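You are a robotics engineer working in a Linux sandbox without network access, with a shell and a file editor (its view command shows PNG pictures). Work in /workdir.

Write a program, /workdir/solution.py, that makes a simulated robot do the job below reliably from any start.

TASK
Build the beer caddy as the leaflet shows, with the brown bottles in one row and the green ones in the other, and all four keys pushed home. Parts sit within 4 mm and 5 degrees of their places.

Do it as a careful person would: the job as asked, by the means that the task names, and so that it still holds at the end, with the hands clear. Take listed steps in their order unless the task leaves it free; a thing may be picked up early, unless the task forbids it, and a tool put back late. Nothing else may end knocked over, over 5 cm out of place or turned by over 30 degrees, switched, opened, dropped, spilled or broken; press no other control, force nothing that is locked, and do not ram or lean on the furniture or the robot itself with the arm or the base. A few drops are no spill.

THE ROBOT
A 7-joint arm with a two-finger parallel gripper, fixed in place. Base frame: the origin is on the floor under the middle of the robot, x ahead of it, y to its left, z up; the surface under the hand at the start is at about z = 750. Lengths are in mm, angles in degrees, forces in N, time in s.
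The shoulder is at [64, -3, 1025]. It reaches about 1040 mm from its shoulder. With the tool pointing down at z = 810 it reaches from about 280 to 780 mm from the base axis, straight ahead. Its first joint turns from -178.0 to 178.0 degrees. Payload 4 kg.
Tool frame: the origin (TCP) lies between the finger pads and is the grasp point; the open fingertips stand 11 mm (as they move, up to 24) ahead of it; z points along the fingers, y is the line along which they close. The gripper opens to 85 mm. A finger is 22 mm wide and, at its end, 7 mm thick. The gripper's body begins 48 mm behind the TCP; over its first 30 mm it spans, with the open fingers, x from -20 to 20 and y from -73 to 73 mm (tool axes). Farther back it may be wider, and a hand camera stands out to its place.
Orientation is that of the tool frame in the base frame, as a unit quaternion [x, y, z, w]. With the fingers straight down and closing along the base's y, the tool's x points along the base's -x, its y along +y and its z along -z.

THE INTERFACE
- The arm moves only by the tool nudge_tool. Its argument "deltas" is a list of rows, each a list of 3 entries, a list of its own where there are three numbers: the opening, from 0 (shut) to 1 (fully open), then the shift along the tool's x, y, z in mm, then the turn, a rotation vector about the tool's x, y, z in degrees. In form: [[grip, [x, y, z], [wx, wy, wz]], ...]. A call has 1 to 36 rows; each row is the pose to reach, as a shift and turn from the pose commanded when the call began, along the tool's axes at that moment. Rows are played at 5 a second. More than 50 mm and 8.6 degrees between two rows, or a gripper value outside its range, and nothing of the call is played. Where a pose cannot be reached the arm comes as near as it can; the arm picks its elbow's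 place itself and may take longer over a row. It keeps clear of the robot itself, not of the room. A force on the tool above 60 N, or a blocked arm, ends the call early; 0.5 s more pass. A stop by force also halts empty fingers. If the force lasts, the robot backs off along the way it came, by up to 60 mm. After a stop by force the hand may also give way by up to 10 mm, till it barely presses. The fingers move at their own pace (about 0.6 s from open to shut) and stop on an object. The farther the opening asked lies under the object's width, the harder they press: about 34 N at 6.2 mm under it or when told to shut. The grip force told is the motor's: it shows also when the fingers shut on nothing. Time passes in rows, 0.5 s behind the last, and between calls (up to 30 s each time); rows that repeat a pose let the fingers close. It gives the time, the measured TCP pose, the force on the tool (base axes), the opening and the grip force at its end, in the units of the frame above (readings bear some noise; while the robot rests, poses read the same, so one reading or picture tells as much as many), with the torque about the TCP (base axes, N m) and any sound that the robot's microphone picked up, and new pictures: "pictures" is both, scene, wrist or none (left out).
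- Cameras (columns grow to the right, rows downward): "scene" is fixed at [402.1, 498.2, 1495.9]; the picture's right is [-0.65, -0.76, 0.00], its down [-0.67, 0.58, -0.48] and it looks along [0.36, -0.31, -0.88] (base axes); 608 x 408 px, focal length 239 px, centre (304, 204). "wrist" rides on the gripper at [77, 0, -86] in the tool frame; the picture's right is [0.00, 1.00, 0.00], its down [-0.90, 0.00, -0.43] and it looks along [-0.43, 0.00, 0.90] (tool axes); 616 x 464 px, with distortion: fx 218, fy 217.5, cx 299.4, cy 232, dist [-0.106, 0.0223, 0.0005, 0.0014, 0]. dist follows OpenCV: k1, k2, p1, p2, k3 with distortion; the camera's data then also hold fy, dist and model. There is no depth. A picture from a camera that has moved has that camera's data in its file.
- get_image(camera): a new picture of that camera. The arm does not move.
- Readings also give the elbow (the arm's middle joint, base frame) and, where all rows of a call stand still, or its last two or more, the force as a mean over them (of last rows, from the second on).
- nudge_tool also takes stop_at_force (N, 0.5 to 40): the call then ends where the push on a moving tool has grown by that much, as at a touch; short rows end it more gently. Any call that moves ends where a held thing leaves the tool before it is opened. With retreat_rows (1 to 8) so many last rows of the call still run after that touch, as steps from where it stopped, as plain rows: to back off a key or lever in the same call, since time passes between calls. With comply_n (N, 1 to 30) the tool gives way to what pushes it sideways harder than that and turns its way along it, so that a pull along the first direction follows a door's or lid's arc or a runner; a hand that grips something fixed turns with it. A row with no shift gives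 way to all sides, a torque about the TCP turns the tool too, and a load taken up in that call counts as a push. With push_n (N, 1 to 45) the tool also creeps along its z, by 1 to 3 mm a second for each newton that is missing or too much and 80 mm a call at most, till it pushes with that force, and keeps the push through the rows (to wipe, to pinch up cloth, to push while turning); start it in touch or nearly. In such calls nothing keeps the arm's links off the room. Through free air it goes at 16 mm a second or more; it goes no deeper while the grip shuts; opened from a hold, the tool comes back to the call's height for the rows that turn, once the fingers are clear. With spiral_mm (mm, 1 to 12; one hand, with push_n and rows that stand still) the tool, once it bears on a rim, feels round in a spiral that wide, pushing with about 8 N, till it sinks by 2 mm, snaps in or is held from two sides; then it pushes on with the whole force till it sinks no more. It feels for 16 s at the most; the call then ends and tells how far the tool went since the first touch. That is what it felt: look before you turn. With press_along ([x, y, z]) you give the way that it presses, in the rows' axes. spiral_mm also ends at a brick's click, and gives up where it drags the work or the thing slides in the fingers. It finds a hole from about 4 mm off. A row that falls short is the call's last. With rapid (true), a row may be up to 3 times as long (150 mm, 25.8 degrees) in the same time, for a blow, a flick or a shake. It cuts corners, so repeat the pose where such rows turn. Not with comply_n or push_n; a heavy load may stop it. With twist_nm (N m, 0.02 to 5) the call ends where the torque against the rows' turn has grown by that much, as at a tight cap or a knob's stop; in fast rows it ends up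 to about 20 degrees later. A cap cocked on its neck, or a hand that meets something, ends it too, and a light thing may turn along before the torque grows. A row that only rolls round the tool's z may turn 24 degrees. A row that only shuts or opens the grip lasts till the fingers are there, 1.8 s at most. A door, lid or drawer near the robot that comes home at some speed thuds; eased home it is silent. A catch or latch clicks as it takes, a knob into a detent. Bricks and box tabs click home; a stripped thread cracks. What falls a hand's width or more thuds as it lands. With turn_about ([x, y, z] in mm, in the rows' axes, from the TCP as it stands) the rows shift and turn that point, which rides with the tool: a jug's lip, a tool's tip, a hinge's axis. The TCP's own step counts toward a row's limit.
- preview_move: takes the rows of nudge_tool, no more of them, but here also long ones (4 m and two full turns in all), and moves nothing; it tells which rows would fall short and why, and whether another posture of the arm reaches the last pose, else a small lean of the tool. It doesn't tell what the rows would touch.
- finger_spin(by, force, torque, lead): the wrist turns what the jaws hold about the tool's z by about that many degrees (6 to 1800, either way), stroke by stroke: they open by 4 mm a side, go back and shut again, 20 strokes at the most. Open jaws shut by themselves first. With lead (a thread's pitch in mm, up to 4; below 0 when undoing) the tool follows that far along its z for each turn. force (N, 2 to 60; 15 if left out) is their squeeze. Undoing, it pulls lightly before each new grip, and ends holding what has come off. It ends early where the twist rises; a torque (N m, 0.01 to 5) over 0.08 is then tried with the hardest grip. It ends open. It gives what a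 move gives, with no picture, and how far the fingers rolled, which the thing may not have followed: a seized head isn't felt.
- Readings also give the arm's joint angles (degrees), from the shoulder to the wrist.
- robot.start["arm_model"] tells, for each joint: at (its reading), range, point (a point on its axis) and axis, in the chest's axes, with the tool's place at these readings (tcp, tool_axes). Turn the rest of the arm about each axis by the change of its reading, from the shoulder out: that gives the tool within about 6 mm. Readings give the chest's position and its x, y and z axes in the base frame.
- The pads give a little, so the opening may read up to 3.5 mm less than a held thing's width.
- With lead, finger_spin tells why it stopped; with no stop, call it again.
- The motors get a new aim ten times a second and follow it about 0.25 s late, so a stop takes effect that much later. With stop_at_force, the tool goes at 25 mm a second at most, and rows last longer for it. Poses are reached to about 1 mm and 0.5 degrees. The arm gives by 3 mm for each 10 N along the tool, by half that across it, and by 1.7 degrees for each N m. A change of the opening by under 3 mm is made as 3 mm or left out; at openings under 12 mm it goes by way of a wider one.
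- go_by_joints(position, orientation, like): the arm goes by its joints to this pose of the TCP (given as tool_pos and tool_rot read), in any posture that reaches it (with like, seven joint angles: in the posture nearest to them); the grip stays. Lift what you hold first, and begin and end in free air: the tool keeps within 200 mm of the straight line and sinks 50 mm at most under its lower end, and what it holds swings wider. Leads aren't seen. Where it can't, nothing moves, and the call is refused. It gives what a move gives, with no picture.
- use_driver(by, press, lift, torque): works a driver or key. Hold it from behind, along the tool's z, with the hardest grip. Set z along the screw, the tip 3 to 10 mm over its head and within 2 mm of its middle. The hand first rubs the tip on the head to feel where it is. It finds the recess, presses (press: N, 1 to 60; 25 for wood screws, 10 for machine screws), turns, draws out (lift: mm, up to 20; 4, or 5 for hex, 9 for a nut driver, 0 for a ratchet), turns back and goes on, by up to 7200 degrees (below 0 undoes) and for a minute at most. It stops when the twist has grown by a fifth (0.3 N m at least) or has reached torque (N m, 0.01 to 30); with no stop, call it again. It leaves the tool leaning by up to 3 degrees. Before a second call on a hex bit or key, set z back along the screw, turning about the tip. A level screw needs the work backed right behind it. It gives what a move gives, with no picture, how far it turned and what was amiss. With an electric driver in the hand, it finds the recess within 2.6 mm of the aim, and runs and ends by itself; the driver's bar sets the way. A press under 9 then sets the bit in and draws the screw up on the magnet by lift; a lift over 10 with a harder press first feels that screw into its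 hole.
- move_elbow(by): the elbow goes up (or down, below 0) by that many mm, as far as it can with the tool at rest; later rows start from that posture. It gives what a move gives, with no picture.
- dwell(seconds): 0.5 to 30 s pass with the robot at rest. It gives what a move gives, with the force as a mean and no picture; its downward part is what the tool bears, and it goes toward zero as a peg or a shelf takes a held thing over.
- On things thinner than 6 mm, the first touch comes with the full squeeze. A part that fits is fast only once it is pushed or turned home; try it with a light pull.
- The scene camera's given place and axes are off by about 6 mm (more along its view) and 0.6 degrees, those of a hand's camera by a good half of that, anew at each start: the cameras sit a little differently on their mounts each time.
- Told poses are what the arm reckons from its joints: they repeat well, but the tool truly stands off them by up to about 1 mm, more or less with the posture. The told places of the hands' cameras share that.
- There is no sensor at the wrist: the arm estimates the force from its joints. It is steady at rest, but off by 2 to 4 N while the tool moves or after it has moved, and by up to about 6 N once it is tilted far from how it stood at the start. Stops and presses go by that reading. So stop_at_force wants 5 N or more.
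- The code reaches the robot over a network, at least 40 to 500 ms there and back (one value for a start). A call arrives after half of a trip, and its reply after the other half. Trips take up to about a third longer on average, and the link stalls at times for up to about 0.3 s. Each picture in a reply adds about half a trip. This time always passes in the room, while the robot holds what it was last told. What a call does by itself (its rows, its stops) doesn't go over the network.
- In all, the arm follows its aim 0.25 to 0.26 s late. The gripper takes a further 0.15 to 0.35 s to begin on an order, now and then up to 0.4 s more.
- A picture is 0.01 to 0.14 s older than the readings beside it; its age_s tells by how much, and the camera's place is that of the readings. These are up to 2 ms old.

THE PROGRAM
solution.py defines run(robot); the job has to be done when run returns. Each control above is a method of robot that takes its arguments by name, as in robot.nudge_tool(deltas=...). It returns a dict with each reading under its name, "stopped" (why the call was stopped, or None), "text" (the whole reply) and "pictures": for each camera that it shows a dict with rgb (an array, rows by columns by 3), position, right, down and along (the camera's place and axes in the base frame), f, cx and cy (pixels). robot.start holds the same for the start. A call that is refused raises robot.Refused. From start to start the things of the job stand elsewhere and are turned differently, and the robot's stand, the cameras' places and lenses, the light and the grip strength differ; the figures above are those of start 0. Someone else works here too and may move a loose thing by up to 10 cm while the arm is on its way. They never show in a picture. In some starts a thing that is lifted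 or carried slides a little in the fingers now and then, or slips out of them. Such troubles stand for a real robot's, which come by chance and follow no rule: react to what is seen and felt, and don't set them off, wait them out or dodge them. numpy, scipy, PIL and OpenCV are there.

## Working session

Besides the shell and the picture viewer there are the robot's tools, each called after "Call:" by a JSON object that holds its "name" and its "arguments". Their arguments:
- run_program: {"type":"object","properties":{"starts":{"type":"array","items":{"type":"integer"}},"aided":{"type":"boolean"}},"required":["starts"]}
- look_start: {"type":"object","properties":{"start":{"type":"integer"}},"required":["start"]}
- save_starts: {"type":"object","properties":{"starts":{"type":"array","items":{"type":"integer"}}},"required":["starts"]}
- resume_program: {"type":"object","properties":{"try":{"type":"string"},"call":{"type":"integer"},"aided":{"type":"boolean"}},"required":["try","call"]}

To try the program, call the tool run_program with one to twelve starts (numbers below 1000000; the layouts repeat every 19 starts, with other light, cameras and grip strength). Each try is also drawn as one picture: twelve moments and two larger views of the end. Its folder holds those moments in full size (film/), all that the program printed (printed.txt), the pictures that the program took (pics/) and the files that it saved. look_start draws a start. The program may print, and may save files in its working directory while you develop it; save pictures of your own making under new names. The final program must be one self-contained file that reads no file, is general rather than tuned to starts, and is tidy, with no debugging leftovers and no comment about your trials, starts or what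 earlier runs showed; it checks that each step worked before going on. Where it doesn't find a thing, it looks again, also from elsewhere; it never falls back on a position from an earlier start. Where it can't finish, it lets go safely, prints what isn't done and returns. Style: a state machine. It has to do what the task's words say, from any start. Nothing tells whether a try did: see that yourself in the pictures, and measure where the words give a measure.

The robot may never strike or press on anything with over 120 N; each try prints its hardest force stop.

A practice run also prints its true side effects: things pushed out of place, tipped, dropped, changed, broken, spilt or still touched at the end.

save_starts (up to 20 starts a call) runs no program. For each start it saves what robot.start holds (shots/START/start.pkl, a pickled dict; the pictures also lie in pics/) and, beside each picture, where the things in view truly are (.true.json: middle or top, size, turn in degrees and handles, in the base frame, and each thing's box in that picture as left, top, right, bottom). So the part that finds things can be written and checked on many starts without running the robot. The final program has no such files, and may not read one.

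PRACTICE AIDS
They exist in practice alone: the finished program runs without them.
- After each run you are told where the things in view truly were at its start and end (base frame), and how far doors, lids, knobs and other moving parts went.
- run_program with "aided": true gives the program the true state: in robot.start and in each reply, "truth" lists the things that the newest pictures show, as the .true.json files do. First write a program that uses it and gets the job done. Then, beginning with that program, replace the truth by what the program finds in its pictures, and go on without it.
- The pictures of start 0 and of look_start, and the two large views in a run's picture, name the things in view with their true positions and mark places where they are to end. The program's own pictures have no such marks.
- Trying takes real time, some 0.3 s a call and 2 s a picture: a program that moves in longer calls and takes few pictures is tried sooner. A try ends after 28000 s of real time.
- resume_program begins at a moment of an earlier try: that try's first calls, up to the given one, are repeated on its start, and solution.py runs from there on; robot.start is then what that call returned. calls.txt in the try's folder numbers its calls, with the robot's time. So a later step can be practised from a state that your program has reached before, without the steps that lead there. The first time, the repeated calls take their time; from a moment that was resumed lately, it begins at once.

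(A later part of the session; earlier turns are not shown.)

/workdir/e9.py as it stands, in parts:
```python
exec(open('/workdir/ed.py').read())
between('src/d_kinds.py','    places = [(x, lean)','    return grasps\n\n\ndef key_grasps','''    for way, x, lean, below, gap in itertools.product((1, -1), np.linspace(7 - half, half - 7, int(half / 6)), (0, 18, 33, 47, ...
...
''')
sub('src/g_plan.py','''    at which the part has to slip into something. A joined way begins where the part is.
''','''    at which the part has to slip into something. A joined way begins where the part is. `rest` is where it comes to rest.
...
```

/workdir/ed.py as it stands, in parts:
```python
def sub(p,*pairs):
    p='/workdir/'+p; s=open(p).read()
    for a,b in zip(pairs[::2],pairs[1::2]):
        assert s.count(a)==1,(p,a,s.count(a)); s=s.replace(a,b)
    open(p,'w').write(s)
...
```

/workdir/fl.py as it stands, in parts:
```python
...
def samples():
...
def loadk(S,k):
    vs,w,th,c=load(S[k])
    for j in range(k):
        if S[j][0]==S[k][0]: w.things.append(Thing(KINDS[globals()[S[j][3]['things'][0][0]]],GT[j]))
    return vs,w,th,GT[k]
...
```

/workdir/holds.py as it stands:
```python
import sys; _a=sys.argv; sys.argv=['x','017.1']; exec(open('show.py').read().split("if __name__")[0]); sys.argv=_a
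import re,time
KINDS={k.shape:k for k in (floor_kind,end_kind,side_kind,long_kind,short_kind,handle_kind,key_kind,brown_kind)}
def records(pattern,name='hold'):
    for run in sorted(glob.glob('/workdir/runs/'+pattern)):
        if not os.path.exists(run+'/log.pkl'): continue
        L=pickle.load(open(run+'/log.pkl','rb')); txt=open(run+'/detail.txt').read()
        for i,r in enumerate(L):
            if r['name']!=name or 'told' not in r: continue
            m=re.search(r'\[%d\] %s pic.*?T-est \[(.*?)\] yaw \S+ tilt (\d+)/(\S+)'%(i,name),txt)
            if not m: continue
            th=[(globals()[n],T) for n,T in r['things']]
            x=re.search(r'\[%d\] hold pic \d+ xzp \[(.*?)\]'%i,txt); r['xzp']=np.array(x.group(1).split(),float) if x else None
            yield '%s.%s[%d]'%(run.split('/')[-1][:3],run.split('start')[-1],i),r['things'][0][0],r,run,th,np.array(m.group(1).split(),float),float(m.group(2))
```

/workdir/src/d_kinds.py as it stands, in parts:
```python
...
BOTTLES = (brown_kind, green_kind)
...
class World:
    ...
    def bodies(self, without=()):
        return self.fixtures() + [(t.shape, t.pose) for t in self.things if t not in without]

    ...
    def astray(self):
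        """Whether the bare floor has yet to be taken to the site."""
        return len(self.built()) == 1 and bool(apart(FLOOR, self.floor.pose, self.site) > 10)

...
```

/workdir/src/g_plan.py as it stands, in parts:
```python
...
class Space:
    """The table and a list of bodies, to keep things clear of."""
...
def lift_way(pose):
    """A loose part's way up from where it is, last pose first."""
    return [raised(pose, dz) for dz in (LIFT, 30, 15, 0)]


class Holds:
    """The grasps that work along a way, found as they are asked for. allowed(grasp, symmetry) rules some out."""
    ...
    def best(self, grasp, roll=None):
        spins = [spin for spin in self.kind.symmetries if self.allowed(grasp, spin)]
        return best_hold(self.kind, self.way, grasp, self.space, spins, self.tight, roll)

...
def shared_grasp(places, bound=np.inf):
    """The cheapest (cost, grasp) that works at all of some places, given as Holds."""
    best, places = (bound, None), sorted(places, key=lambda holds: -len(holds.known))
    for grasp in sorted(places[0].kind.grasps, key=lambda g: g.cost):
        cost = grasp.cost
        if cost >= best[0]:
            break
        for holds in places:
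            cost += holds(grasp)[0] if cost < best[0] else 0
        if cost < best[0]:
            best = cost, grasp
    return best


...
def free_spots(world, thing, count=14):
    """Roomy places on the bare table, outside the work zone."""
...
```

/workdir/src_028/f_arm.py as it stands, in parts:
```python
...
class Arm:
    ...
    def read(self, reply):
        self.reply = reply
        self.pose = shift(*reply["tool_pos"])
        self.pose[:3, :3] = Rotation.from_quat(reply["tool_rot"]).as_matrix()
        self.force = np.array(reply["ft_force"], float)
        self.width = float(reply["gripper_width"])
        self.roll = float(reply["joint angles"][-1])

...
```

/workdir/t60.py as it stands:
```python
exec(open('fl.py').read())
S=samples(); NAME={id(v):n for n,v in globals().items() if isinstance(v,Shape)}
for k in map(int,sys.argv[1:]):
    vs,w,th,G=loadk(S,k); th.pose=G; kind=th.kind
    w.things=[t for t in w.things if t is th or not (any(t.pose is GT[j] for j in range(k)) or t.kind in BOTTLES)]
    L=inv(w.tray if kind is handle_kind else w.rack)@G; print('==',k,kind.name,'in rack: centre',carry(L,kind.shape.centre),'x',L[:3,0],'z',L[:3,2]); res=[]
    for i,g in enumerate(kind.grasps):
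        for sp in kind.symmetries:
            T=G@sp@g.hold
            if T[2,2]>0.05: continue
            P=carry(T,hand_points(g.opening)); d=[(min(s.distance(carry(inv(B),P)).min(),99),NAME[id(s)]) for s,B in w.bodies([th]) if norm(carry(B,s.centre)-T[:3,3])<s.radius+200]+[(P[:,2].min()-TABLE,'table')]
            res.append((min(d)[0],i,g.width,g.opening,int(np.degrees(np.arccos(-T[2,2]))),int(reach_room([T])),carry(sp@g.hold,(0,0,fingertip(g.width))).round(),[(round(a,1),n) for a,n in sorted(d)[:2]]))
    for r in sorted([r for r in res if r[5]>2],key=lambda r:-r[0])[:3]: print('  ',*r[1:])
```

```bash
cd /workdir && export OMP_NUM_THREADS=1 OPENBLAS_NUM_THREADS=1 && cat > e10.py <<'E'
exec(open('/workdir/ed.py').read())
sub('src/g_plan.py','''        if cost >= best[0]:
            break
        for holds in places:''','''        if cost >= best[0] or best[1] and best[1].tight and cost > best[1].cost + 0.3:
            break
        for holds in places:''')
E
python3 e10.py; python3 t60.py 7 22 27 | sed 's/np.float64//g'; python3 -m cProfile -s cumtime t59.py 13 | head -30 | cut -c1-150
```

```text
== 7 long divider in rack: centre [-26.2   -5.16  18.74] x [ 1.   -0.02  0.  ] z [ 0.02  1.   -0.01]
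   218 65.0 70 47 15 [58. -1. 32.] [((-0.9), 'SHORT'), ((0.2), 'RACK')]
   220 65.0 70 47 16 [58. -6. 32.] [((-1.0), 'SHORT'), ((0.5), 'SHORT')]
   222 65.0 70 47 16 [58. -8. 32.] [((-1.0), 'SHORT'), ((0.5), 'SHORT')]
== 22 handle in rack: centre [-38.61  11.37  23.21] x [ 0.96  0.26 -0.07] z [-0.22  0.63 -0.74]
   19 16 24 48 34 [-60.  -3.   8.] [((14.3), 'TRAY'), ((14.6), 'KEY')]
   21 16 24 48 34 [-60.  -3.   8.] [((14.3), 'TRAY'), ((14.6), 'KEY')]
   13 16 24 48 30 [-0. -3.  8.] [((10.1), 'TRAY'), ((18.1), 'table')]
== 27 side in rack: centre [  0.74 -52.2   20.86] x [-1.  0.  0.] z [0.   1.   0.01]
   104 80.0 85 0 19 [-115.   -2.   40.] [((2.4), 'LONG'), ((20.2), 'RACK')]
   374 80.0 85 0 17 [-115.   -2.   40.] [((2.4), 'LONG'), ((20.2), 'RACK')]
   103 80.0 85 0 19 [-115.   -4.   40.] [((2.4), 'LONG'), ((18.5), 'RACK')]
13 long  [-0.1  1.   0. ] g567 w65 c4.8 lean 10>17 set[0 1 0] | g279 w65 c5.1 lean 46>43 put[1 0 0] | g16 w6 c1.8 lean 77>12 SEAT 35s
         12270672 function calls (12253625 primitive calls) in 36.721 seconds

   Ordered by: cumulative time

   ncalls  tottime  percall  cumtime  percall filename:lineno(function)
    434/1    0.091    0.000   36.725   36.725 {built-in method builtins.exec}
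        1    0.003    0.003   36.725   36.725 t59.py:1(<module>)
        3    0.000    0.000   34.943   11.648 <string>:1881(plan_transfer)
    265/6    0.006    0.000   34.246    5.708 <string>:1888(first_move)
      921    0.607    0.001   34.240    0.037 <string>:1724(shared_grasp)
   539052    0.261    0.000   33.210    0.000 <string>:1718(__call__)
    26502    0.099    0.000   32.976    0.001 <string>:1714(best)
    26502    0.595    0.000   32.757    0.001 <string>:1680(best_hold)
    18525    0.365    0.000   20.205    0.001 <string>:1583(hand_clearance)
    74160    1.322    0.000   13.445    0.000 <string>:1417(posture)
    57685    2.500    0.000   12.750    0.000 <string>:1569(clearance)
    74160    3.331    0.000   11.984    0.000 <string>:1405(joint_angles)
    31869    0.494    0.000   10.377    0.000 <string>:1425(reach_room)
   802327    8.051    0.000    8.051    0.000 {method 'reduce' of 'numpy.ufunc' objects}
    26502    0.302    0.000    6.802    0.000 <string>:1667(nearest_first)
   396657    0.536    0.000    4.056    0.000 <string>:75(norm)
   396657    2.072    0.000    3.444    0.000 _linalg.py:2623(norm)
   157386    0.907    0.000    3.399    0.000 <string>:25(turn)
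    78638    3.031    0.000    3.061    0.000 <string>:38(carry)
    75791    0.064    0.000    2.833    0.000 {method 'max' of 'numpy.ndarray' objects}
    76126    0.040    0.000    2.770    0.000 _methods.py:41(_amax)
    81502    0.073    0.000    2.691    0.000 {method 'min' of 'numpy.ndarray' objects}
    81837    0.046    0.000    2.620    0.000 _methods.py:45(_amin)
       64    0.005    0.000    2.128    0.033 __init__.py:1(<module>)
```

```bash
cd /workdir && export OMP_NUM_THREADS=1 OPENBLAS_NUM_THREADS=1 && cat > t61.py <<'E'
exec(open('fl.py').read())
S=samples()
for k in (22,27,12,24):
    vs,w,th,G=loadk(S,k); th.pose=G
    if k==22: w.things=[t for t in w.things if t.kind not in BOTTLES]
    sp=free_spots(w,th); print(k,len(sp),np.round(sp)[:,:2].tolist() if sp else '', w.astray(), np.round(w.table.corners[::2,:2]).tolist())
    space=Space(w.bodies([th])); src=Holds(th.kind,lift_way(G),space,lambda *_:True)
    print([(i,round(src(g)[0],1)) for i,g in enumerate(th.kind.grasps) if src(g)[1] is not None][:12])
E
python3 t61.py
```

```text
22 0  False [[1048.0, 597.0], [271.0, 597.0], [274.0, -381.0], [280.0, -690.0], [811.0, -687.0], [1006.0, -465.0], [1048.0, 141.0]]
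[(13, np.float64(1.8)), (15, np.float64(2.0)), (17, np.float64(2.0)), (19, np.float64(1.6)), (21, np.float64(1.6))]
27 0  False [[1048.0, 642.0], [325.0, 645.0], [325.0, -606.0], [502.0, -645.0], [667.0, -642.0], [1042.0, -597.0], [1048.0, -432.0]]
[(102, np.float64(3.3)), (103, np.float64(3.4)), (104, np.float64(3.4)), (357, np.float64(4.0)), (358, np.float64(4.0)), (359, np.float64(4.0)), (363, np.float64(4.5)), (364, np.float64(4.4)), (365, np.float64(4.4)), (367, np.float64(4.9)), (368, np.float64(4.8)), (372, np.float64(3.3))]
12 2 [[655.0, -50.0], [655.0, -125.0]] False [[1048.0, 546.0], [322.0, 543.0], [322.0, -234.0], [328.0, -738.0], [805.0, -732.0], [988.0, -474.0], [1048.0, 135.0]]
[(19, np.float64(3.6)), (21, np.float64(1.8))]
24 3 [[730.0, 0.0], [480.0, -525.0], [555.0, -525.0]] False [[1048.0, 645.0], [373.0, 645.0], [373.0, -324.0], [379.0, -642.0], [763.0, -639.0], [898.0, -564.0], [994.0, -495.0], [1048.0, -450.0]]
[(149, np.float64(3.4)), (152, np.float64(3.6)), (164, np.float64(3.4)), (167, np.float64(3.6)), (179, np.float64(3.4)), (182, np.float64(3.6)), (194, np.float64(3.4)), (197, np.float64(3.6)), (209, np.float64(3.4)), (212, np.float64(3.6)), (224, np.float64(3.4)), (227, np.float64(3.6))]
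```

```bash
cd /workdir && wc -l src/*.py && cat mk.sh mkd.sh rs.sh && cat src/h_job.py
```

```text
   230 src/a_geom.py
    97 src/b_parts.py
   272 src/c_view.py
   205 src/d_kinds.py
   590 src/e_find.py
   155 src/f_arm.py
   479 src/g_plan.py
   522 src/h_job.py
  2550 total
#!/bin/bash
# mk.sh [extra files] -> solution.py
cd /workdir; cat src/*.py "$@" > solution.py; python3 -m pyflakes solution.py 2>/dev/null; python3 -c "import ast;ast.parse(open('solution.py').read())"; wc -l solution.py
#!/bin/bash
# mkd.sh [STOP job] [resume pickle] -> dev solution.py
cd /workdir; ./mk.sh dbg.py
[ -n "$1" ] && echo "STOP = $1" >> solution.py
[ -n "$2" ] && echo "RESUME = '$(base64 -w0 $2)'" >> solution.py
true
#!/bin/bash
# rs.sh RUN[.start] CALL_STATE STOP : build for resume
cd /workdir; r=${1/./_start}; [[ $1 == *.* ]] || r="$1_*"; ./mkd.sh ${3:-None} $(ls runs/$r/st/$2*.pkl | head -1)


# ---------------------------------------------------------------- the job

SURVEY = [hand_pose(point, heading) for point, heading in (
    ((430, -280, 1130), -125), ((450, 0, 1130), -90), ((430, 330, 1130), -50), ((430, 470, 1110), -75),
    ((540, 330, 1080), 205), ((600, 60, 1080), 180), ((470, 180, 1130), 105), ((470, -150, 1130), 75))]
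LOOKOUT = 1130.0
HEADROOM = Shape([box((230, 1100), (-750, 750), (TABLE, TABLE + 280))])
CLOSE_BY = (200, 250, 310, 380)
PATIENCE = 12
END_PLAY = 4.0
GUIDING_OPENING = 8.0


class Trouble(Exception):
    """Something did not go as planned."""


class Job:
    """The state machine. Each state is a method that returns the next state, or None at the end."""

    def __init__(self, robot):
        self.arm, self.world, self.jobs = Arm(robot), World(), leaflet_jobs()
        self.done = 0
        self.transfer = self.last = self.steps = self.held = self.sighting = None
        self.way_out, self.shunned, self.troubles, self.moves = [], [], 0, 0

    def run(self, state):
        while state:
            try:
                state = state()
            except (Trouble, self.arm.robot.Refused) as trouble:
                print("Trouble:", trouble)
                self.troubles += 1
                state = self.recover if self.troubles < PATIENCE + 3 else None
        if self.done < len(self.jobs):
            print("Not done:", ", ".join(job[0].title for job in self.jobs[self.done:]))

    # ------------------------------------------------------------ moving and looking

    def stages(self, goal, space=None):
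        """A free way to a pose: rows, each lot with its options."""
        arm, load, carried = self.arm, None, []
        if self.held is not None:
            carried = [self.transfer.thing]
            load = carry(self.held, carried[0].shape.surface)
        self.way_out = []
        found = route(arm.aim, arm.roll, goal, space or Space(self.world.bodies(carried)), int(round(arm.width)), load)
        if found is None:
            raise Trouble("there is no free way")
        return [(rows, options) for rows, options in zip(found, ({}, {"stop_at_force": 20})) if rows]

    def drive(self, rows, options):
        for lot in np.array_split(rows, len(rows) // 20 + 1):
            if not self.arm.play([*lot, lot[-1]], free=True, **options):
                raise Trouble("the arm was stopped on its way")
            self.arm.lift_elbow()

    def travel(self, goal, space=None):
        for stage in self.stages(goal, space):
            self.drive(*stage)

    def guarded(self, *goals, step=8.0, force=12.0):
        if not self.arm.move(*goals, step=step, stop_at_force=force, free=True):
            raise Trouble("the hand touched something")

    def look_at(self, thing, count, distances, earlier=()):
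        views = list(earlier)
        for _ in range(count):
            goal = viewpoint(self.world, self.arm, thing, views, distances)
            if goal is not None:
                self.travel(goal)
                views.append(self.arm.view())
        return views

    def way(self):
        """The tool's poses that take the held part along its step."""
        transfer, world = self.transfer, self.world
        return [T @ transfer.put @ inv(self.held) for T in transfer.step.placed(world.floor.pose, world.sway)]

    def heading(self):
        """The direction of the step's last leg."""
        gate, end = self.way()[-2:]
        return (end - gate)[:3, 3] / norm((end - gate)[:3, 3])

    def short_of(self, goal, along):
        return (goal[:3, 3] - self.arm.pose[:3, 3]) @ along

    def touch(self, goal, along, force=7.0):
        """Goes to a pose and a little beyond, till something bears the tool. Returns how far beyond that was."""
        push = self.arm.give(force * along)
        for count in (1, 2, 3):
            aim = shift(*count * push) @ goal
            if not self.arm.move(aim, step=3, stop_at_force=force + 9) or self.short_of(aim, along) > 0.45 * push @ along:
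                break
        return -self.short_of(goal, along)

    def confirm(self, thing, found, pose):
        """Takes a part's pose from a close look. If that doesn't show it, the robot takes stock anew, once a spot."""
        if found:
            thing.pose = pose
        elif not self.world.doubted(thing.middle):
            self.world.doubts.append(thing.middle)
            self.shunned = [entry for entry in self.shunned if entry[0] is not thing]
            raise Trouble("the " + thing.kind.name + " is not where it was")

    def holding(self):
        return self.held is not None and self.arm.width > 2

    def follow_slide(self, view):
        """Allows for a slide of the part in the fingers, and tells whether there was one."""
        change, slid, share = self.sighting.follow(view)
        if share < 0.2 and self.transfer.step.seat is not None:
            raise Trouble("the " + self.transfer.thing.kind.name + " has moved in the fingers")
        self.held = change @ self.held
        return slid

    def check_hold(self):
        """A part that has slid so far that the hand can't take it to its seat has to be put back."""
        world, transfer = self.world, self.transfer
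        grasp = copy.copy(transfer.grasp)
        grasp.hold = inv(self.held)
        if transfer.step.seat is not None and norm(unscrew(self.held @ transfer.grasp.hold)) > 3:
            way = chain(transfer.step.placed(world.floor.pose, world.sway)[-3:], 16)
            if best_hold(transfer.thing.kind, way, grasp, Space(world.bodies([transfer.thing])), [transfer.put], 0.1)[1] is None:
                transfer.attempts = max(transfer.attempts, 1)
                raise Trouble("the " + transfer.thing.kind.name + " has slid too far in the fingers")

    def measure_hold(self, view, leeway=1.0, pushes=()):
        """Measures just where the part sits in the fingers, and where the caddy is."""
        world = self.world
        fit = fit_hold(view, world, self.transfer.thing, self.held, leeway, pushes)
        if self.transfer.step.seat is not None:
            if fit.support < 0.35:
                raise Trouble("the caddy is not where it was")
            world.set_caddy(fit.caddy, fit.sway)
        return fit.held

    # ------------------------------------------------------------ states: finding things

    def rise(self):
        """Brings the arm into its usual posture, high over the table."""
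        arm = self.arm
        if self.world.floor is None or arm.twisted():
            arm.move(raised(arm.aim, max(0.0, LOOKOUT - arm.aim[2, 3])), stop_at_force=15, free=True)
        if arm.twisted():
            arm.untwist(LOOKOUT)
        return self.survey

    def survey(self):
        """Looks over the whole table; after repeated troubles, from other places each time."""
        world, views, chance = self.world, [], np.random.default_rng(self.troubles)
        for goal in sorted((SURVEY, SURVEY[::-1]), key=lambda poses: abs(posture(poses[0])[1] - self.arm.roll))[0]:
            other = shift(*chance.uniform(-70, 70, 2)) @ goal @ turn(z=chance.uniform(-40, 40))
            goal = other if self.troubles > 1 and reach_room([other]) > 8 else goal
            self.travel(goal, Space([(HEADROOM, np.eye(4))]) if world.floor is None else None)
            views.append(self.arm.view())
        if world.floor is None:
            balance(views)
            floor = spot_floor(Chart(views))
            floor = None if floor is None else calibrate(views, floor, (9, 6, 4, 3, 2, 2))
            if floor is None:
                raise Trouble("the caddy's floor is not to be seen")
            chart = Chart(views)
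            world.rack, world.tray = find_rack(chart), find_tray(chart)
            if world.rack is None or world.tray is None:
                raise Trouble("the rack or the tray is not to be seen")
            world.leaflet, world.table = find_leaflet(chart), find_table(chart)
            world.floor = Thing(floor_kind, floor)
            world.floor.seat = np.eye(4)
            world.things = [world.floor, Thing(handle_kind, world.tray @ HANDLE_REST)]
            world.things += [Thing(kind, world.rack @ T) for kind, T in RACK_SLOTS]
        chart = Chart(views)
        if not locate_caddy(chart, world):
            raise Trouble("the caddy is not to be seen")
        thing = self.transfer and self.transfer.thing
        if thing in world.loose() and thing not in world.small():
            pose = find_panel(chart, world, thing)
            if pose is None:
                raise Trouble("the " + thing.kind.name + " is not to be seen")
            thing.pose = pose
        take_stock(chart, world)
        for handle in world.built(handle_kind):
            world.set_caddy(world.floor.pose, world.sway + fit_seat(views, world, handle, np.eye(3)[0]).values[0])
        last = self.last
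        if last and last.thing.kind is long_kind and last.retakes < 4 and abs(fit_seat(views, world, last.thing, -UP).values[3]) > 5:
            self.transfer, self.last, self.done = last, None, self.done - 1
            return self.verify
        return functools.partial(self.calibrate, views) if world.site is None else self.plan

    def calibrate(self, views):
        world = self.world
        views = self.look_at(world.floor, 4, (230, 280, 330)) + views
        floor = calibrate(views, world.floor.pose, (3, 2, 2), world.bodies([world.floor]))
        if floor is None:
            raise Trouble("the caddy's floor is not where it was")
        world.set_caddy(floor)
        world.site = choose_site(world, self.jobs)
        if world.site is None:
            raise Trouble("there is no room to build in")
        return self.plan

    # ------------------------------------------------------------ states: moving one part

    def plan(self):
        world, floor = self.world, self.world.floor
        self.moves += 1
        if self.done == len(self.jobs) or self.moves > 2 * PATIENCE:
            return self.finish
        slides, in_the_way = floor_slides(world) if world.astray() else ([], [])
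        in_the_way += within(WORK_ZONE, world.site, world.small()) if self.done < 4 else []
        if in_the_way:
            things = in_the_way[:1]
            self.steps = [step for spot in free_spots(world, things[0]) for step in rest_steps(things[0], spot)
                          if things[0].kind is key_kind or tilt_of(step.way[-1]) < 45]
        elif slides:
            things, self.steps = [floor], slides
        else:
            self.steps = self.jobs[self.done]
            things = world.loose(self.steps[0].kind)
            if self.steps[0].kind is handle_kind and not things:
                things = world.built(handle_kind)
                self.steps = [step for step in self.steps if step.way[0][0, 3] * things[0].seat[0, 3] > 0]
        self.transfer = plan_transfer(world, things, self.steps, self.shunned)
        if self.transfer is None:
            self.shunned = []
            raise Trouble("no way to take a " + self.steps[0].kind.name)
        return self.inspect

    def inspect(self):
        """Keys and lying things get a closer look from two sides."""
        world, thing = self.world, self.transfer.thing
        if thing.kind is key_kind or tilt_of(thing.pose) > 45:
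            views, before = self.look_at(thing, 2, CLOSE_BY), thing.pose
            if thing.kind is key_kind:
                score, pose = fit_key(views, world, carry(before, KEY_HEAD))
                if score < 0.7:
                    score, pose = fit_key(self.look_at(thing, 2, CLOSE_BY, views), world, carry(before, KEY_HEAD))
                self.confirm(thing, score > 0.3, pose)
            else:
                fit = refit(views, world, thing)
                self.confirm(thing, fit.found, fit.pose)
            thing.pose = min((thing.pose @ spin for spin in thing.kind.symmetries), key=lambda T: norm(unscrew(inv(before) @ T)[3:]))
            if norm(carry(thing.pose, thing.shape.corners) - carry(before, thing.shape.corners)).max() > 1.5:
                self.transfer = plan_transfer(world, [thing], self.steps, self.shunned)
                if self.transfer is None:
                    return self.plan
        return self.pick

    def pick(self):
        arm, transfer = self.arm, self.transfer
        thing, grasp = transfer.thing, transfer.grasp
        self.shunned.append((thing, grasp))
        self.travel(thing.pose @ transfer.take @ grasp.hold @ shift(z=-STANDOFF))
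        if not transfer.retakes:
            fit = refit([arm.view()], self.world, thing)
            self.confirm(thing, fit.found, fit.pose)
            transfer.home = thing.pose @ transfer.take
        goal = thing.pose @ transfer.take @ grasp.hold
        self.way_out = [goal, goal @ shift(z=-STANDOFF)]
        arm.move(self.way_out[-1], opening=grasp.opening, free=True)
        self.guarded(goal @ shift(z=-12), goal, force=10)
        arm.grip(0)
        if abs(arm.width + 1 - grasp.width) > (7 if grasp.rough else 3.5):
            self.world.doubts.append(thing.middle)
            raise Trouble("the fingers missed the " + thing.kind.name)
        self.shunned.pop()
        if thing.kind is handle_kind:
            thing.seat, self.world.sway = None, 0.0
        error = unscrew(inv(arm.pose) @ goal)
        self.held = screw(error * (1, 0, 1, 0, 1, 0)) @ inv(grasp.hold)
        self.sighting = Sighting(arm.view(), thing.kind, self.held, grasp.width, self.world.bodies([thing]))
        self.held = self.sighting.play @ self.held
        if transfer.exit is None:
            self.way_out = self.way()[::-1]
            return self.seat
        self.way_out = [arm.aim, shift(*transfer.exit) @ arm.aim]
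        self.guarded(self.way_out[-1], force=25)
        return self.approach if transfer.step.joined else self.carry

    def carry(self):
        """Looks after each stage of the way whether the part has slid, and if so plans the rest anew."""
        if self.transfer.attempts:
            self.follow_slide(self.arm.view())
        stages = self.stages(self.way()[0])
        for _ in range(5):
            self.drive(*stages.pop(0))
            if not (stages and self.transfer.thing.kind is key_kind) and self.follow_slide(self.arm.view()):
                stages = self.stages(self.way()[0])
            if not stages:
                break
        return self.approach

    def approach(self):
        self.way_out = self.way()[::-1]
        self.guarded(*self.way()[:-2], force=15)
        return self.align

    def align(self):
        for _ in range(4):
            view = self.arm.view()
            self.follow_slide(view)
            self.held = self.measure_hold(view)
            goal = self.way()[-3]
            if norm(unscrew(inv(self.arm.pose) @ goal) * (1, 1, 1, 2, 2, 2)) < 3:
                break
            self.guarded(goal, step=4)
        self.check_hold()
        return self.insert

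    def insert(self):
        arm, step = self.arm, self.transfer.step
        self.way_out = self.way()[::-1]
        if step.kind is end_kind and step.seat is not None:
            gate = self.way()[-2]
            self.guarded(raised(gate, 11), step=4)
            self.held = inv(gate) @ raised(gate @ self.held, self.touch(gate, -UP))
        arm.move(self.way()[-2], step=4, stop_at_force=14, free=step.kind is not end_kind)
        for entry in step.entries:
            self.enter(self.heading(), entry)
        return self.seat

    def seat(self):
        """Takes the part the rest of its way. One that binds there is let go, as it would lift the caddy if pulled."""
        world, step = self.world, self.transfer.step
        end, along = self.way()[-1], self.heading()
        if step.seat is None:
            if self.set_down(along, ()) > 16:
                raise Trouble("something is in the way")
        elif step.kind is end_kind:
            self.push_end(along)
        elif step.kind is handle_kind:
            self.guarded(shift(*END_PLAY * along) @ end, end, step=4, force=9)
        elif step.kind is short_kind:
            self.arm.move(end, step=3, stop_at_force=12, free=True)
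        else:
            self.set_down(along, (18, 30) if step.kind is key_kind or self.transfer.retakes else ())
            if step.kind is key_kind and world.built(handle_kind) and self.done == len(self.jobs) - 2:
                self.centre_handle()
        return self.release

    def enter(self, along, entry):
        """Takes the part past a rim. While it catches, the robot looks again and feels round in wider circles.
        The handle is pushed lightly and far, as the ends lean and the whole caddy slides."""
        arm, step = self.arm, self.transfer.step
        force, depth = (7, 12) if step.kind is handle_kind and step.seat is not None else (14, 6)
        u = np.cross(along, (0.6, 0.8, 0.0) if abs(along[2]) > 0.5 else UP)
        u, v = u / norm(u), np.cross(along, u / norm(u))
        depths = np.arange(entry + 2.0, max(entry - depth - 0.1, 0.9), -1.0)
        for radius in (0.0, 1.2, 2.2, 3.2):
            end = self.way()[-1]
            if not arm.move(shift(*-(entry + 3) * along) @ end, step=5, stop_at_force=force):
                raise Trouble("the part is stuck")
            rows = [shift(*-depth * along + radius * (i < 9) * (np.cos(1.4 * i) * u + np.sin(1.4 * i) * v)) @ end
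                    for i, depth in enumerate(depths)]
            inside = shift(*-depths[-1] * along) @ end
            if arm.play(rows + [inside], stop_at_force=force) and self.short_of(inside, along) < 1.8:
                return
            if not self.holding():
                break
            arm.move(shift(*-(entry + 5) * along) @ end, step=4, free=True)
            self.held = self.measure_hold(arm.view(), 0.5, (4, -4, 8, -8))
        raise Trouble("the part does not go in")

    def set_down(self, along, pushes):
        """Lowers the part till it is borne, then pushes with each of some forces while it is short of its place.
        Returns how far short it has stopped."""
        arm, end = self.arm, self.way()[-1]
        if arm.move(shift(*-5 * along) @ end, step=4, stop_at_force=12):
            self.touch(end, along)
        for force in pushes:
            if self.short_of(end, along) > 2:
                self.touch(end, along, force)
        short = self.short_of(end, along)
        self.held = inv(end) @ shift(*short * along) @ end @ self.held
        arm.move(self.way()[-1])
        return short

    def push_end(self, along):
        """Slides an end home in short pushes, and looks each time how far the floor has given way. Where it binds,
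        the fingers let it settle on the table."""
        arm, floor = self.arm, self.world.floor
        start, gap = floor.middle, self.short_of(self.way()[-1], along)
        for _ in range(12):
            arm.move(shift(*min(2.5, 8 - gap) * along) @ self.way()[-1], step=4, stop_at_force=16)
            self.measure_hold(arm.view(), 0.5, (4, -4, 8, -8))
            before, gap = gap, self.short_of(self.way()[-1], along)
            if gap < 0.6 or norm(floor.middle - start) > 15:
                break
            if gap > before - min(4, before / 2):
                arm.grip(self.transfer.grasp.width + 6)
                arm.grip(0)

    def centre_handle(self):
        """Pushes the handle by its first key, till that bears on the end and the other hole is free."""
        world = self.world
        if abs(world.sway) > 0.8:
            inward = -np.sign(self.transfer.step.seat[0, 3]) * world.floor.pose[:3, 0]
            world.set_caddy(world.floor.pose, 0.0)
            self.arm.move(shift(*END_PLAY * inward) @ self.way()[-1], step=2, stop_at_force=8)
            self.arm.move(self.way()[-1], step=2)

    def release(self):
        """The long divider is wobbly in its groove, so the fingers guide it as they leave."""
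        arm, transfer = self.arm, self.transfer
        thing, step = transfer.thing, transfer.step
        if not self.holding():
            raise Trouble("the " + thing.kind.name + " has slipped out")
        arm.grip(max(transfer.grasp.opening, 16))
        if step.kind is long_kind and step.seat is not None:
            arm.grip(GUIDING_OPENING)
        if step.seat is None:
            rest, pose = step.way[-1] @ transfer.put, arm.pose @ self.held
            thing.pose = shift(*(pose - rest)[:2, 3]) @ rest
        else:
            thing.seat = step.seat
            self.world.set_caddy(self.world.floor.pose)
        self.held, self.way_out = None, []
        arm.move(arm.aim @ shift(z=-STANDOFF), step=8, stop_at_force=15, free=True)
        if step.seat is not None:
            return self.verify
        return self.survey if transfer.attempts else self.plan

    def verify(self):
        """Looks whether the part is in its seat, in doubt from more sides. One that is short of it is pushed on,
        and else put in again."""
        world, transfer = self.world, self.transfer
        thing, step = transfer.thing, transfer.step
        views = [self.arm.view()]
        fit = fit_seat(views, world, thing, step.along)
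        if fit.error > 0.55 or fit.share < 0.55 or fit.count < 20:
            views = self.look_at(thing, 2, (260, 330, 400), views)
            fit = fit_seat(views, world, thing, step.along)
        if fit.share < 0.25:
            thing.seat = None
            raise Trouble("the " + thing.kind.name + " is not in its place")
        world.set_caddy(fit.caddy, world.sway + fit.values[0] if thing.kind is handle_kind else fit.sway)
        if thing.kind is long_kind and abs(fit.values[3]) > 5 and transfer.retakes < 4:
            thing.pose = fit.pose
            transfer.retakes += 1
            return self.straighten
        if fit.error > 0.9 and transfer.retakes < 3:
            gate, end = step.placed(world.floor.pose, world.sway)[-2:]
            in_line = norm(np.cross(fit.values[:3], step.along)) < 3 and norm(fit.values[3:6]) < 8
            thing.seat, thing.pose, transfer.take = None, fit.pose, transfer.put
            transfer.exit = None if in_line and transfer.retakes != 1 else (gate - end)[:3, 3]
            transfer.retakes += 1
            return self.pick
        if thing.kind is handle_kind:
            self.jobs[-2:] = sorted(self.jobs[-2:], key=lambda job: -job[0].seat[0, 3] * world.sway)
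        self.done += 1
        self.troubles, self.moves, self.shunned, self.last = 0, 0, [], transfer
        return self.plan

    def straighten(self):
        """Stands up the long divider, which has tipped over in its groove. The hand leans away from the side."""
        arm, transfer, caddy = self.arm, self.transfer, self.world.floor.pose
        side = np.sign(carry(inv(caddy), transfer.thing.middle)[1])
        upright = caddy @ transfer.step.seat @ transfer.put @ transfer.grasp.hold
        beside = caddy @ shift(0, 20 * side, 68) @ turn(x=10 * side) @ shift(z=-62) @ inv(caddy) @ upright
        self.travel(beside @ shift(z=-30))
        self.way_out = [upright, beside, beside @ shift(z=-30)]
        arm.grip(34)
        self.guarded(beside, upright, step=5)
        arm.grip(0)
        self.held = inv(transfer.grasp.hold)
        return self.release

    # ------------------------------------------------------------ states: troubles, and the end

    def recover(self):
        """Backs out. A part that is still held is tried once more, then put back; else the robot takes stock anew."""
        arm, transfer = self.arm, self.transfer
        way_out, self.way_out = chain(self.way_out or [arm.aim, raised(arm.aim, 15)], 5), []
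        dropped_in = False
        if not self.holding():
            if self.held is not None and transfer.step.seat is not None:
                dropped_in = norm((arm.pose - self.way()[-1])[:2, 3]) < 15
                way_out = chain([arm.aim, arm.aim @ shift(z=-STANDOFF)], 5) if dropped_in else way_out
            self.held = None
            if arm.opening == 0:
                arm.grip(max(transfer.grasp.opening, 16))
        nearest = np.argmin([norm((T - arm.pose)[:3, 3]) for T in way_out])
        arm.move(*way_out[nearest:], step=6, stop_at_force=30, free=True)
        if dropped_in:
            transfer.thing.seat = transfer.step.seat
            self.world.set_caddy(self.world.floor.pose)
            return self.verify
        if not self.holding():
            self.held = None
            return self.rise if self.troubles < PATIENCE else self.finish
        if transfer.step.joined:
            transfer.thing.seat = transfer.origin
            return self.let_go
        transfer.attempts += 1
        if transfer.attempts > 4 or self.troubles > PATIENCE:
            return self.let_go
        if transfer.attempts == 2:
            self.shunned += [(transfer.thing, transfer.grasp)] * (self.troubles > 3)
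            transfer.step, transfer.put = return_step(transfer.thing.kind, transfer.home), np.eye(4)
        return self.carry

    def let_go(self):
        """Lowers a part that can't be put anywhere till something bears it, and opens."""
        arm = self.arm
        if not self.transfer.step.joined:
            arm.move(raised(arm.aim, TABLE - arm.aim[2, 3]), step=5, stop_at_force=8)
        arm.grip(max(self.transfer.grasp.opening, 16))
        self.transfer.thing.pose, self.held = arm.pose @ self.held, None
        arm.move(arm.aim @ shift(z=-STANDOFF), step=8, stop_at_force=15, free=True)
        return self.rise if self.troubles < PATIENCE else self.finish

    def finish(self):
        self.troubles = PATIENCE + 2
        self.travel(SURVEY[1])
        return None


def run(robot):
    job = Job(robot)
    job.run(job.rise)
```

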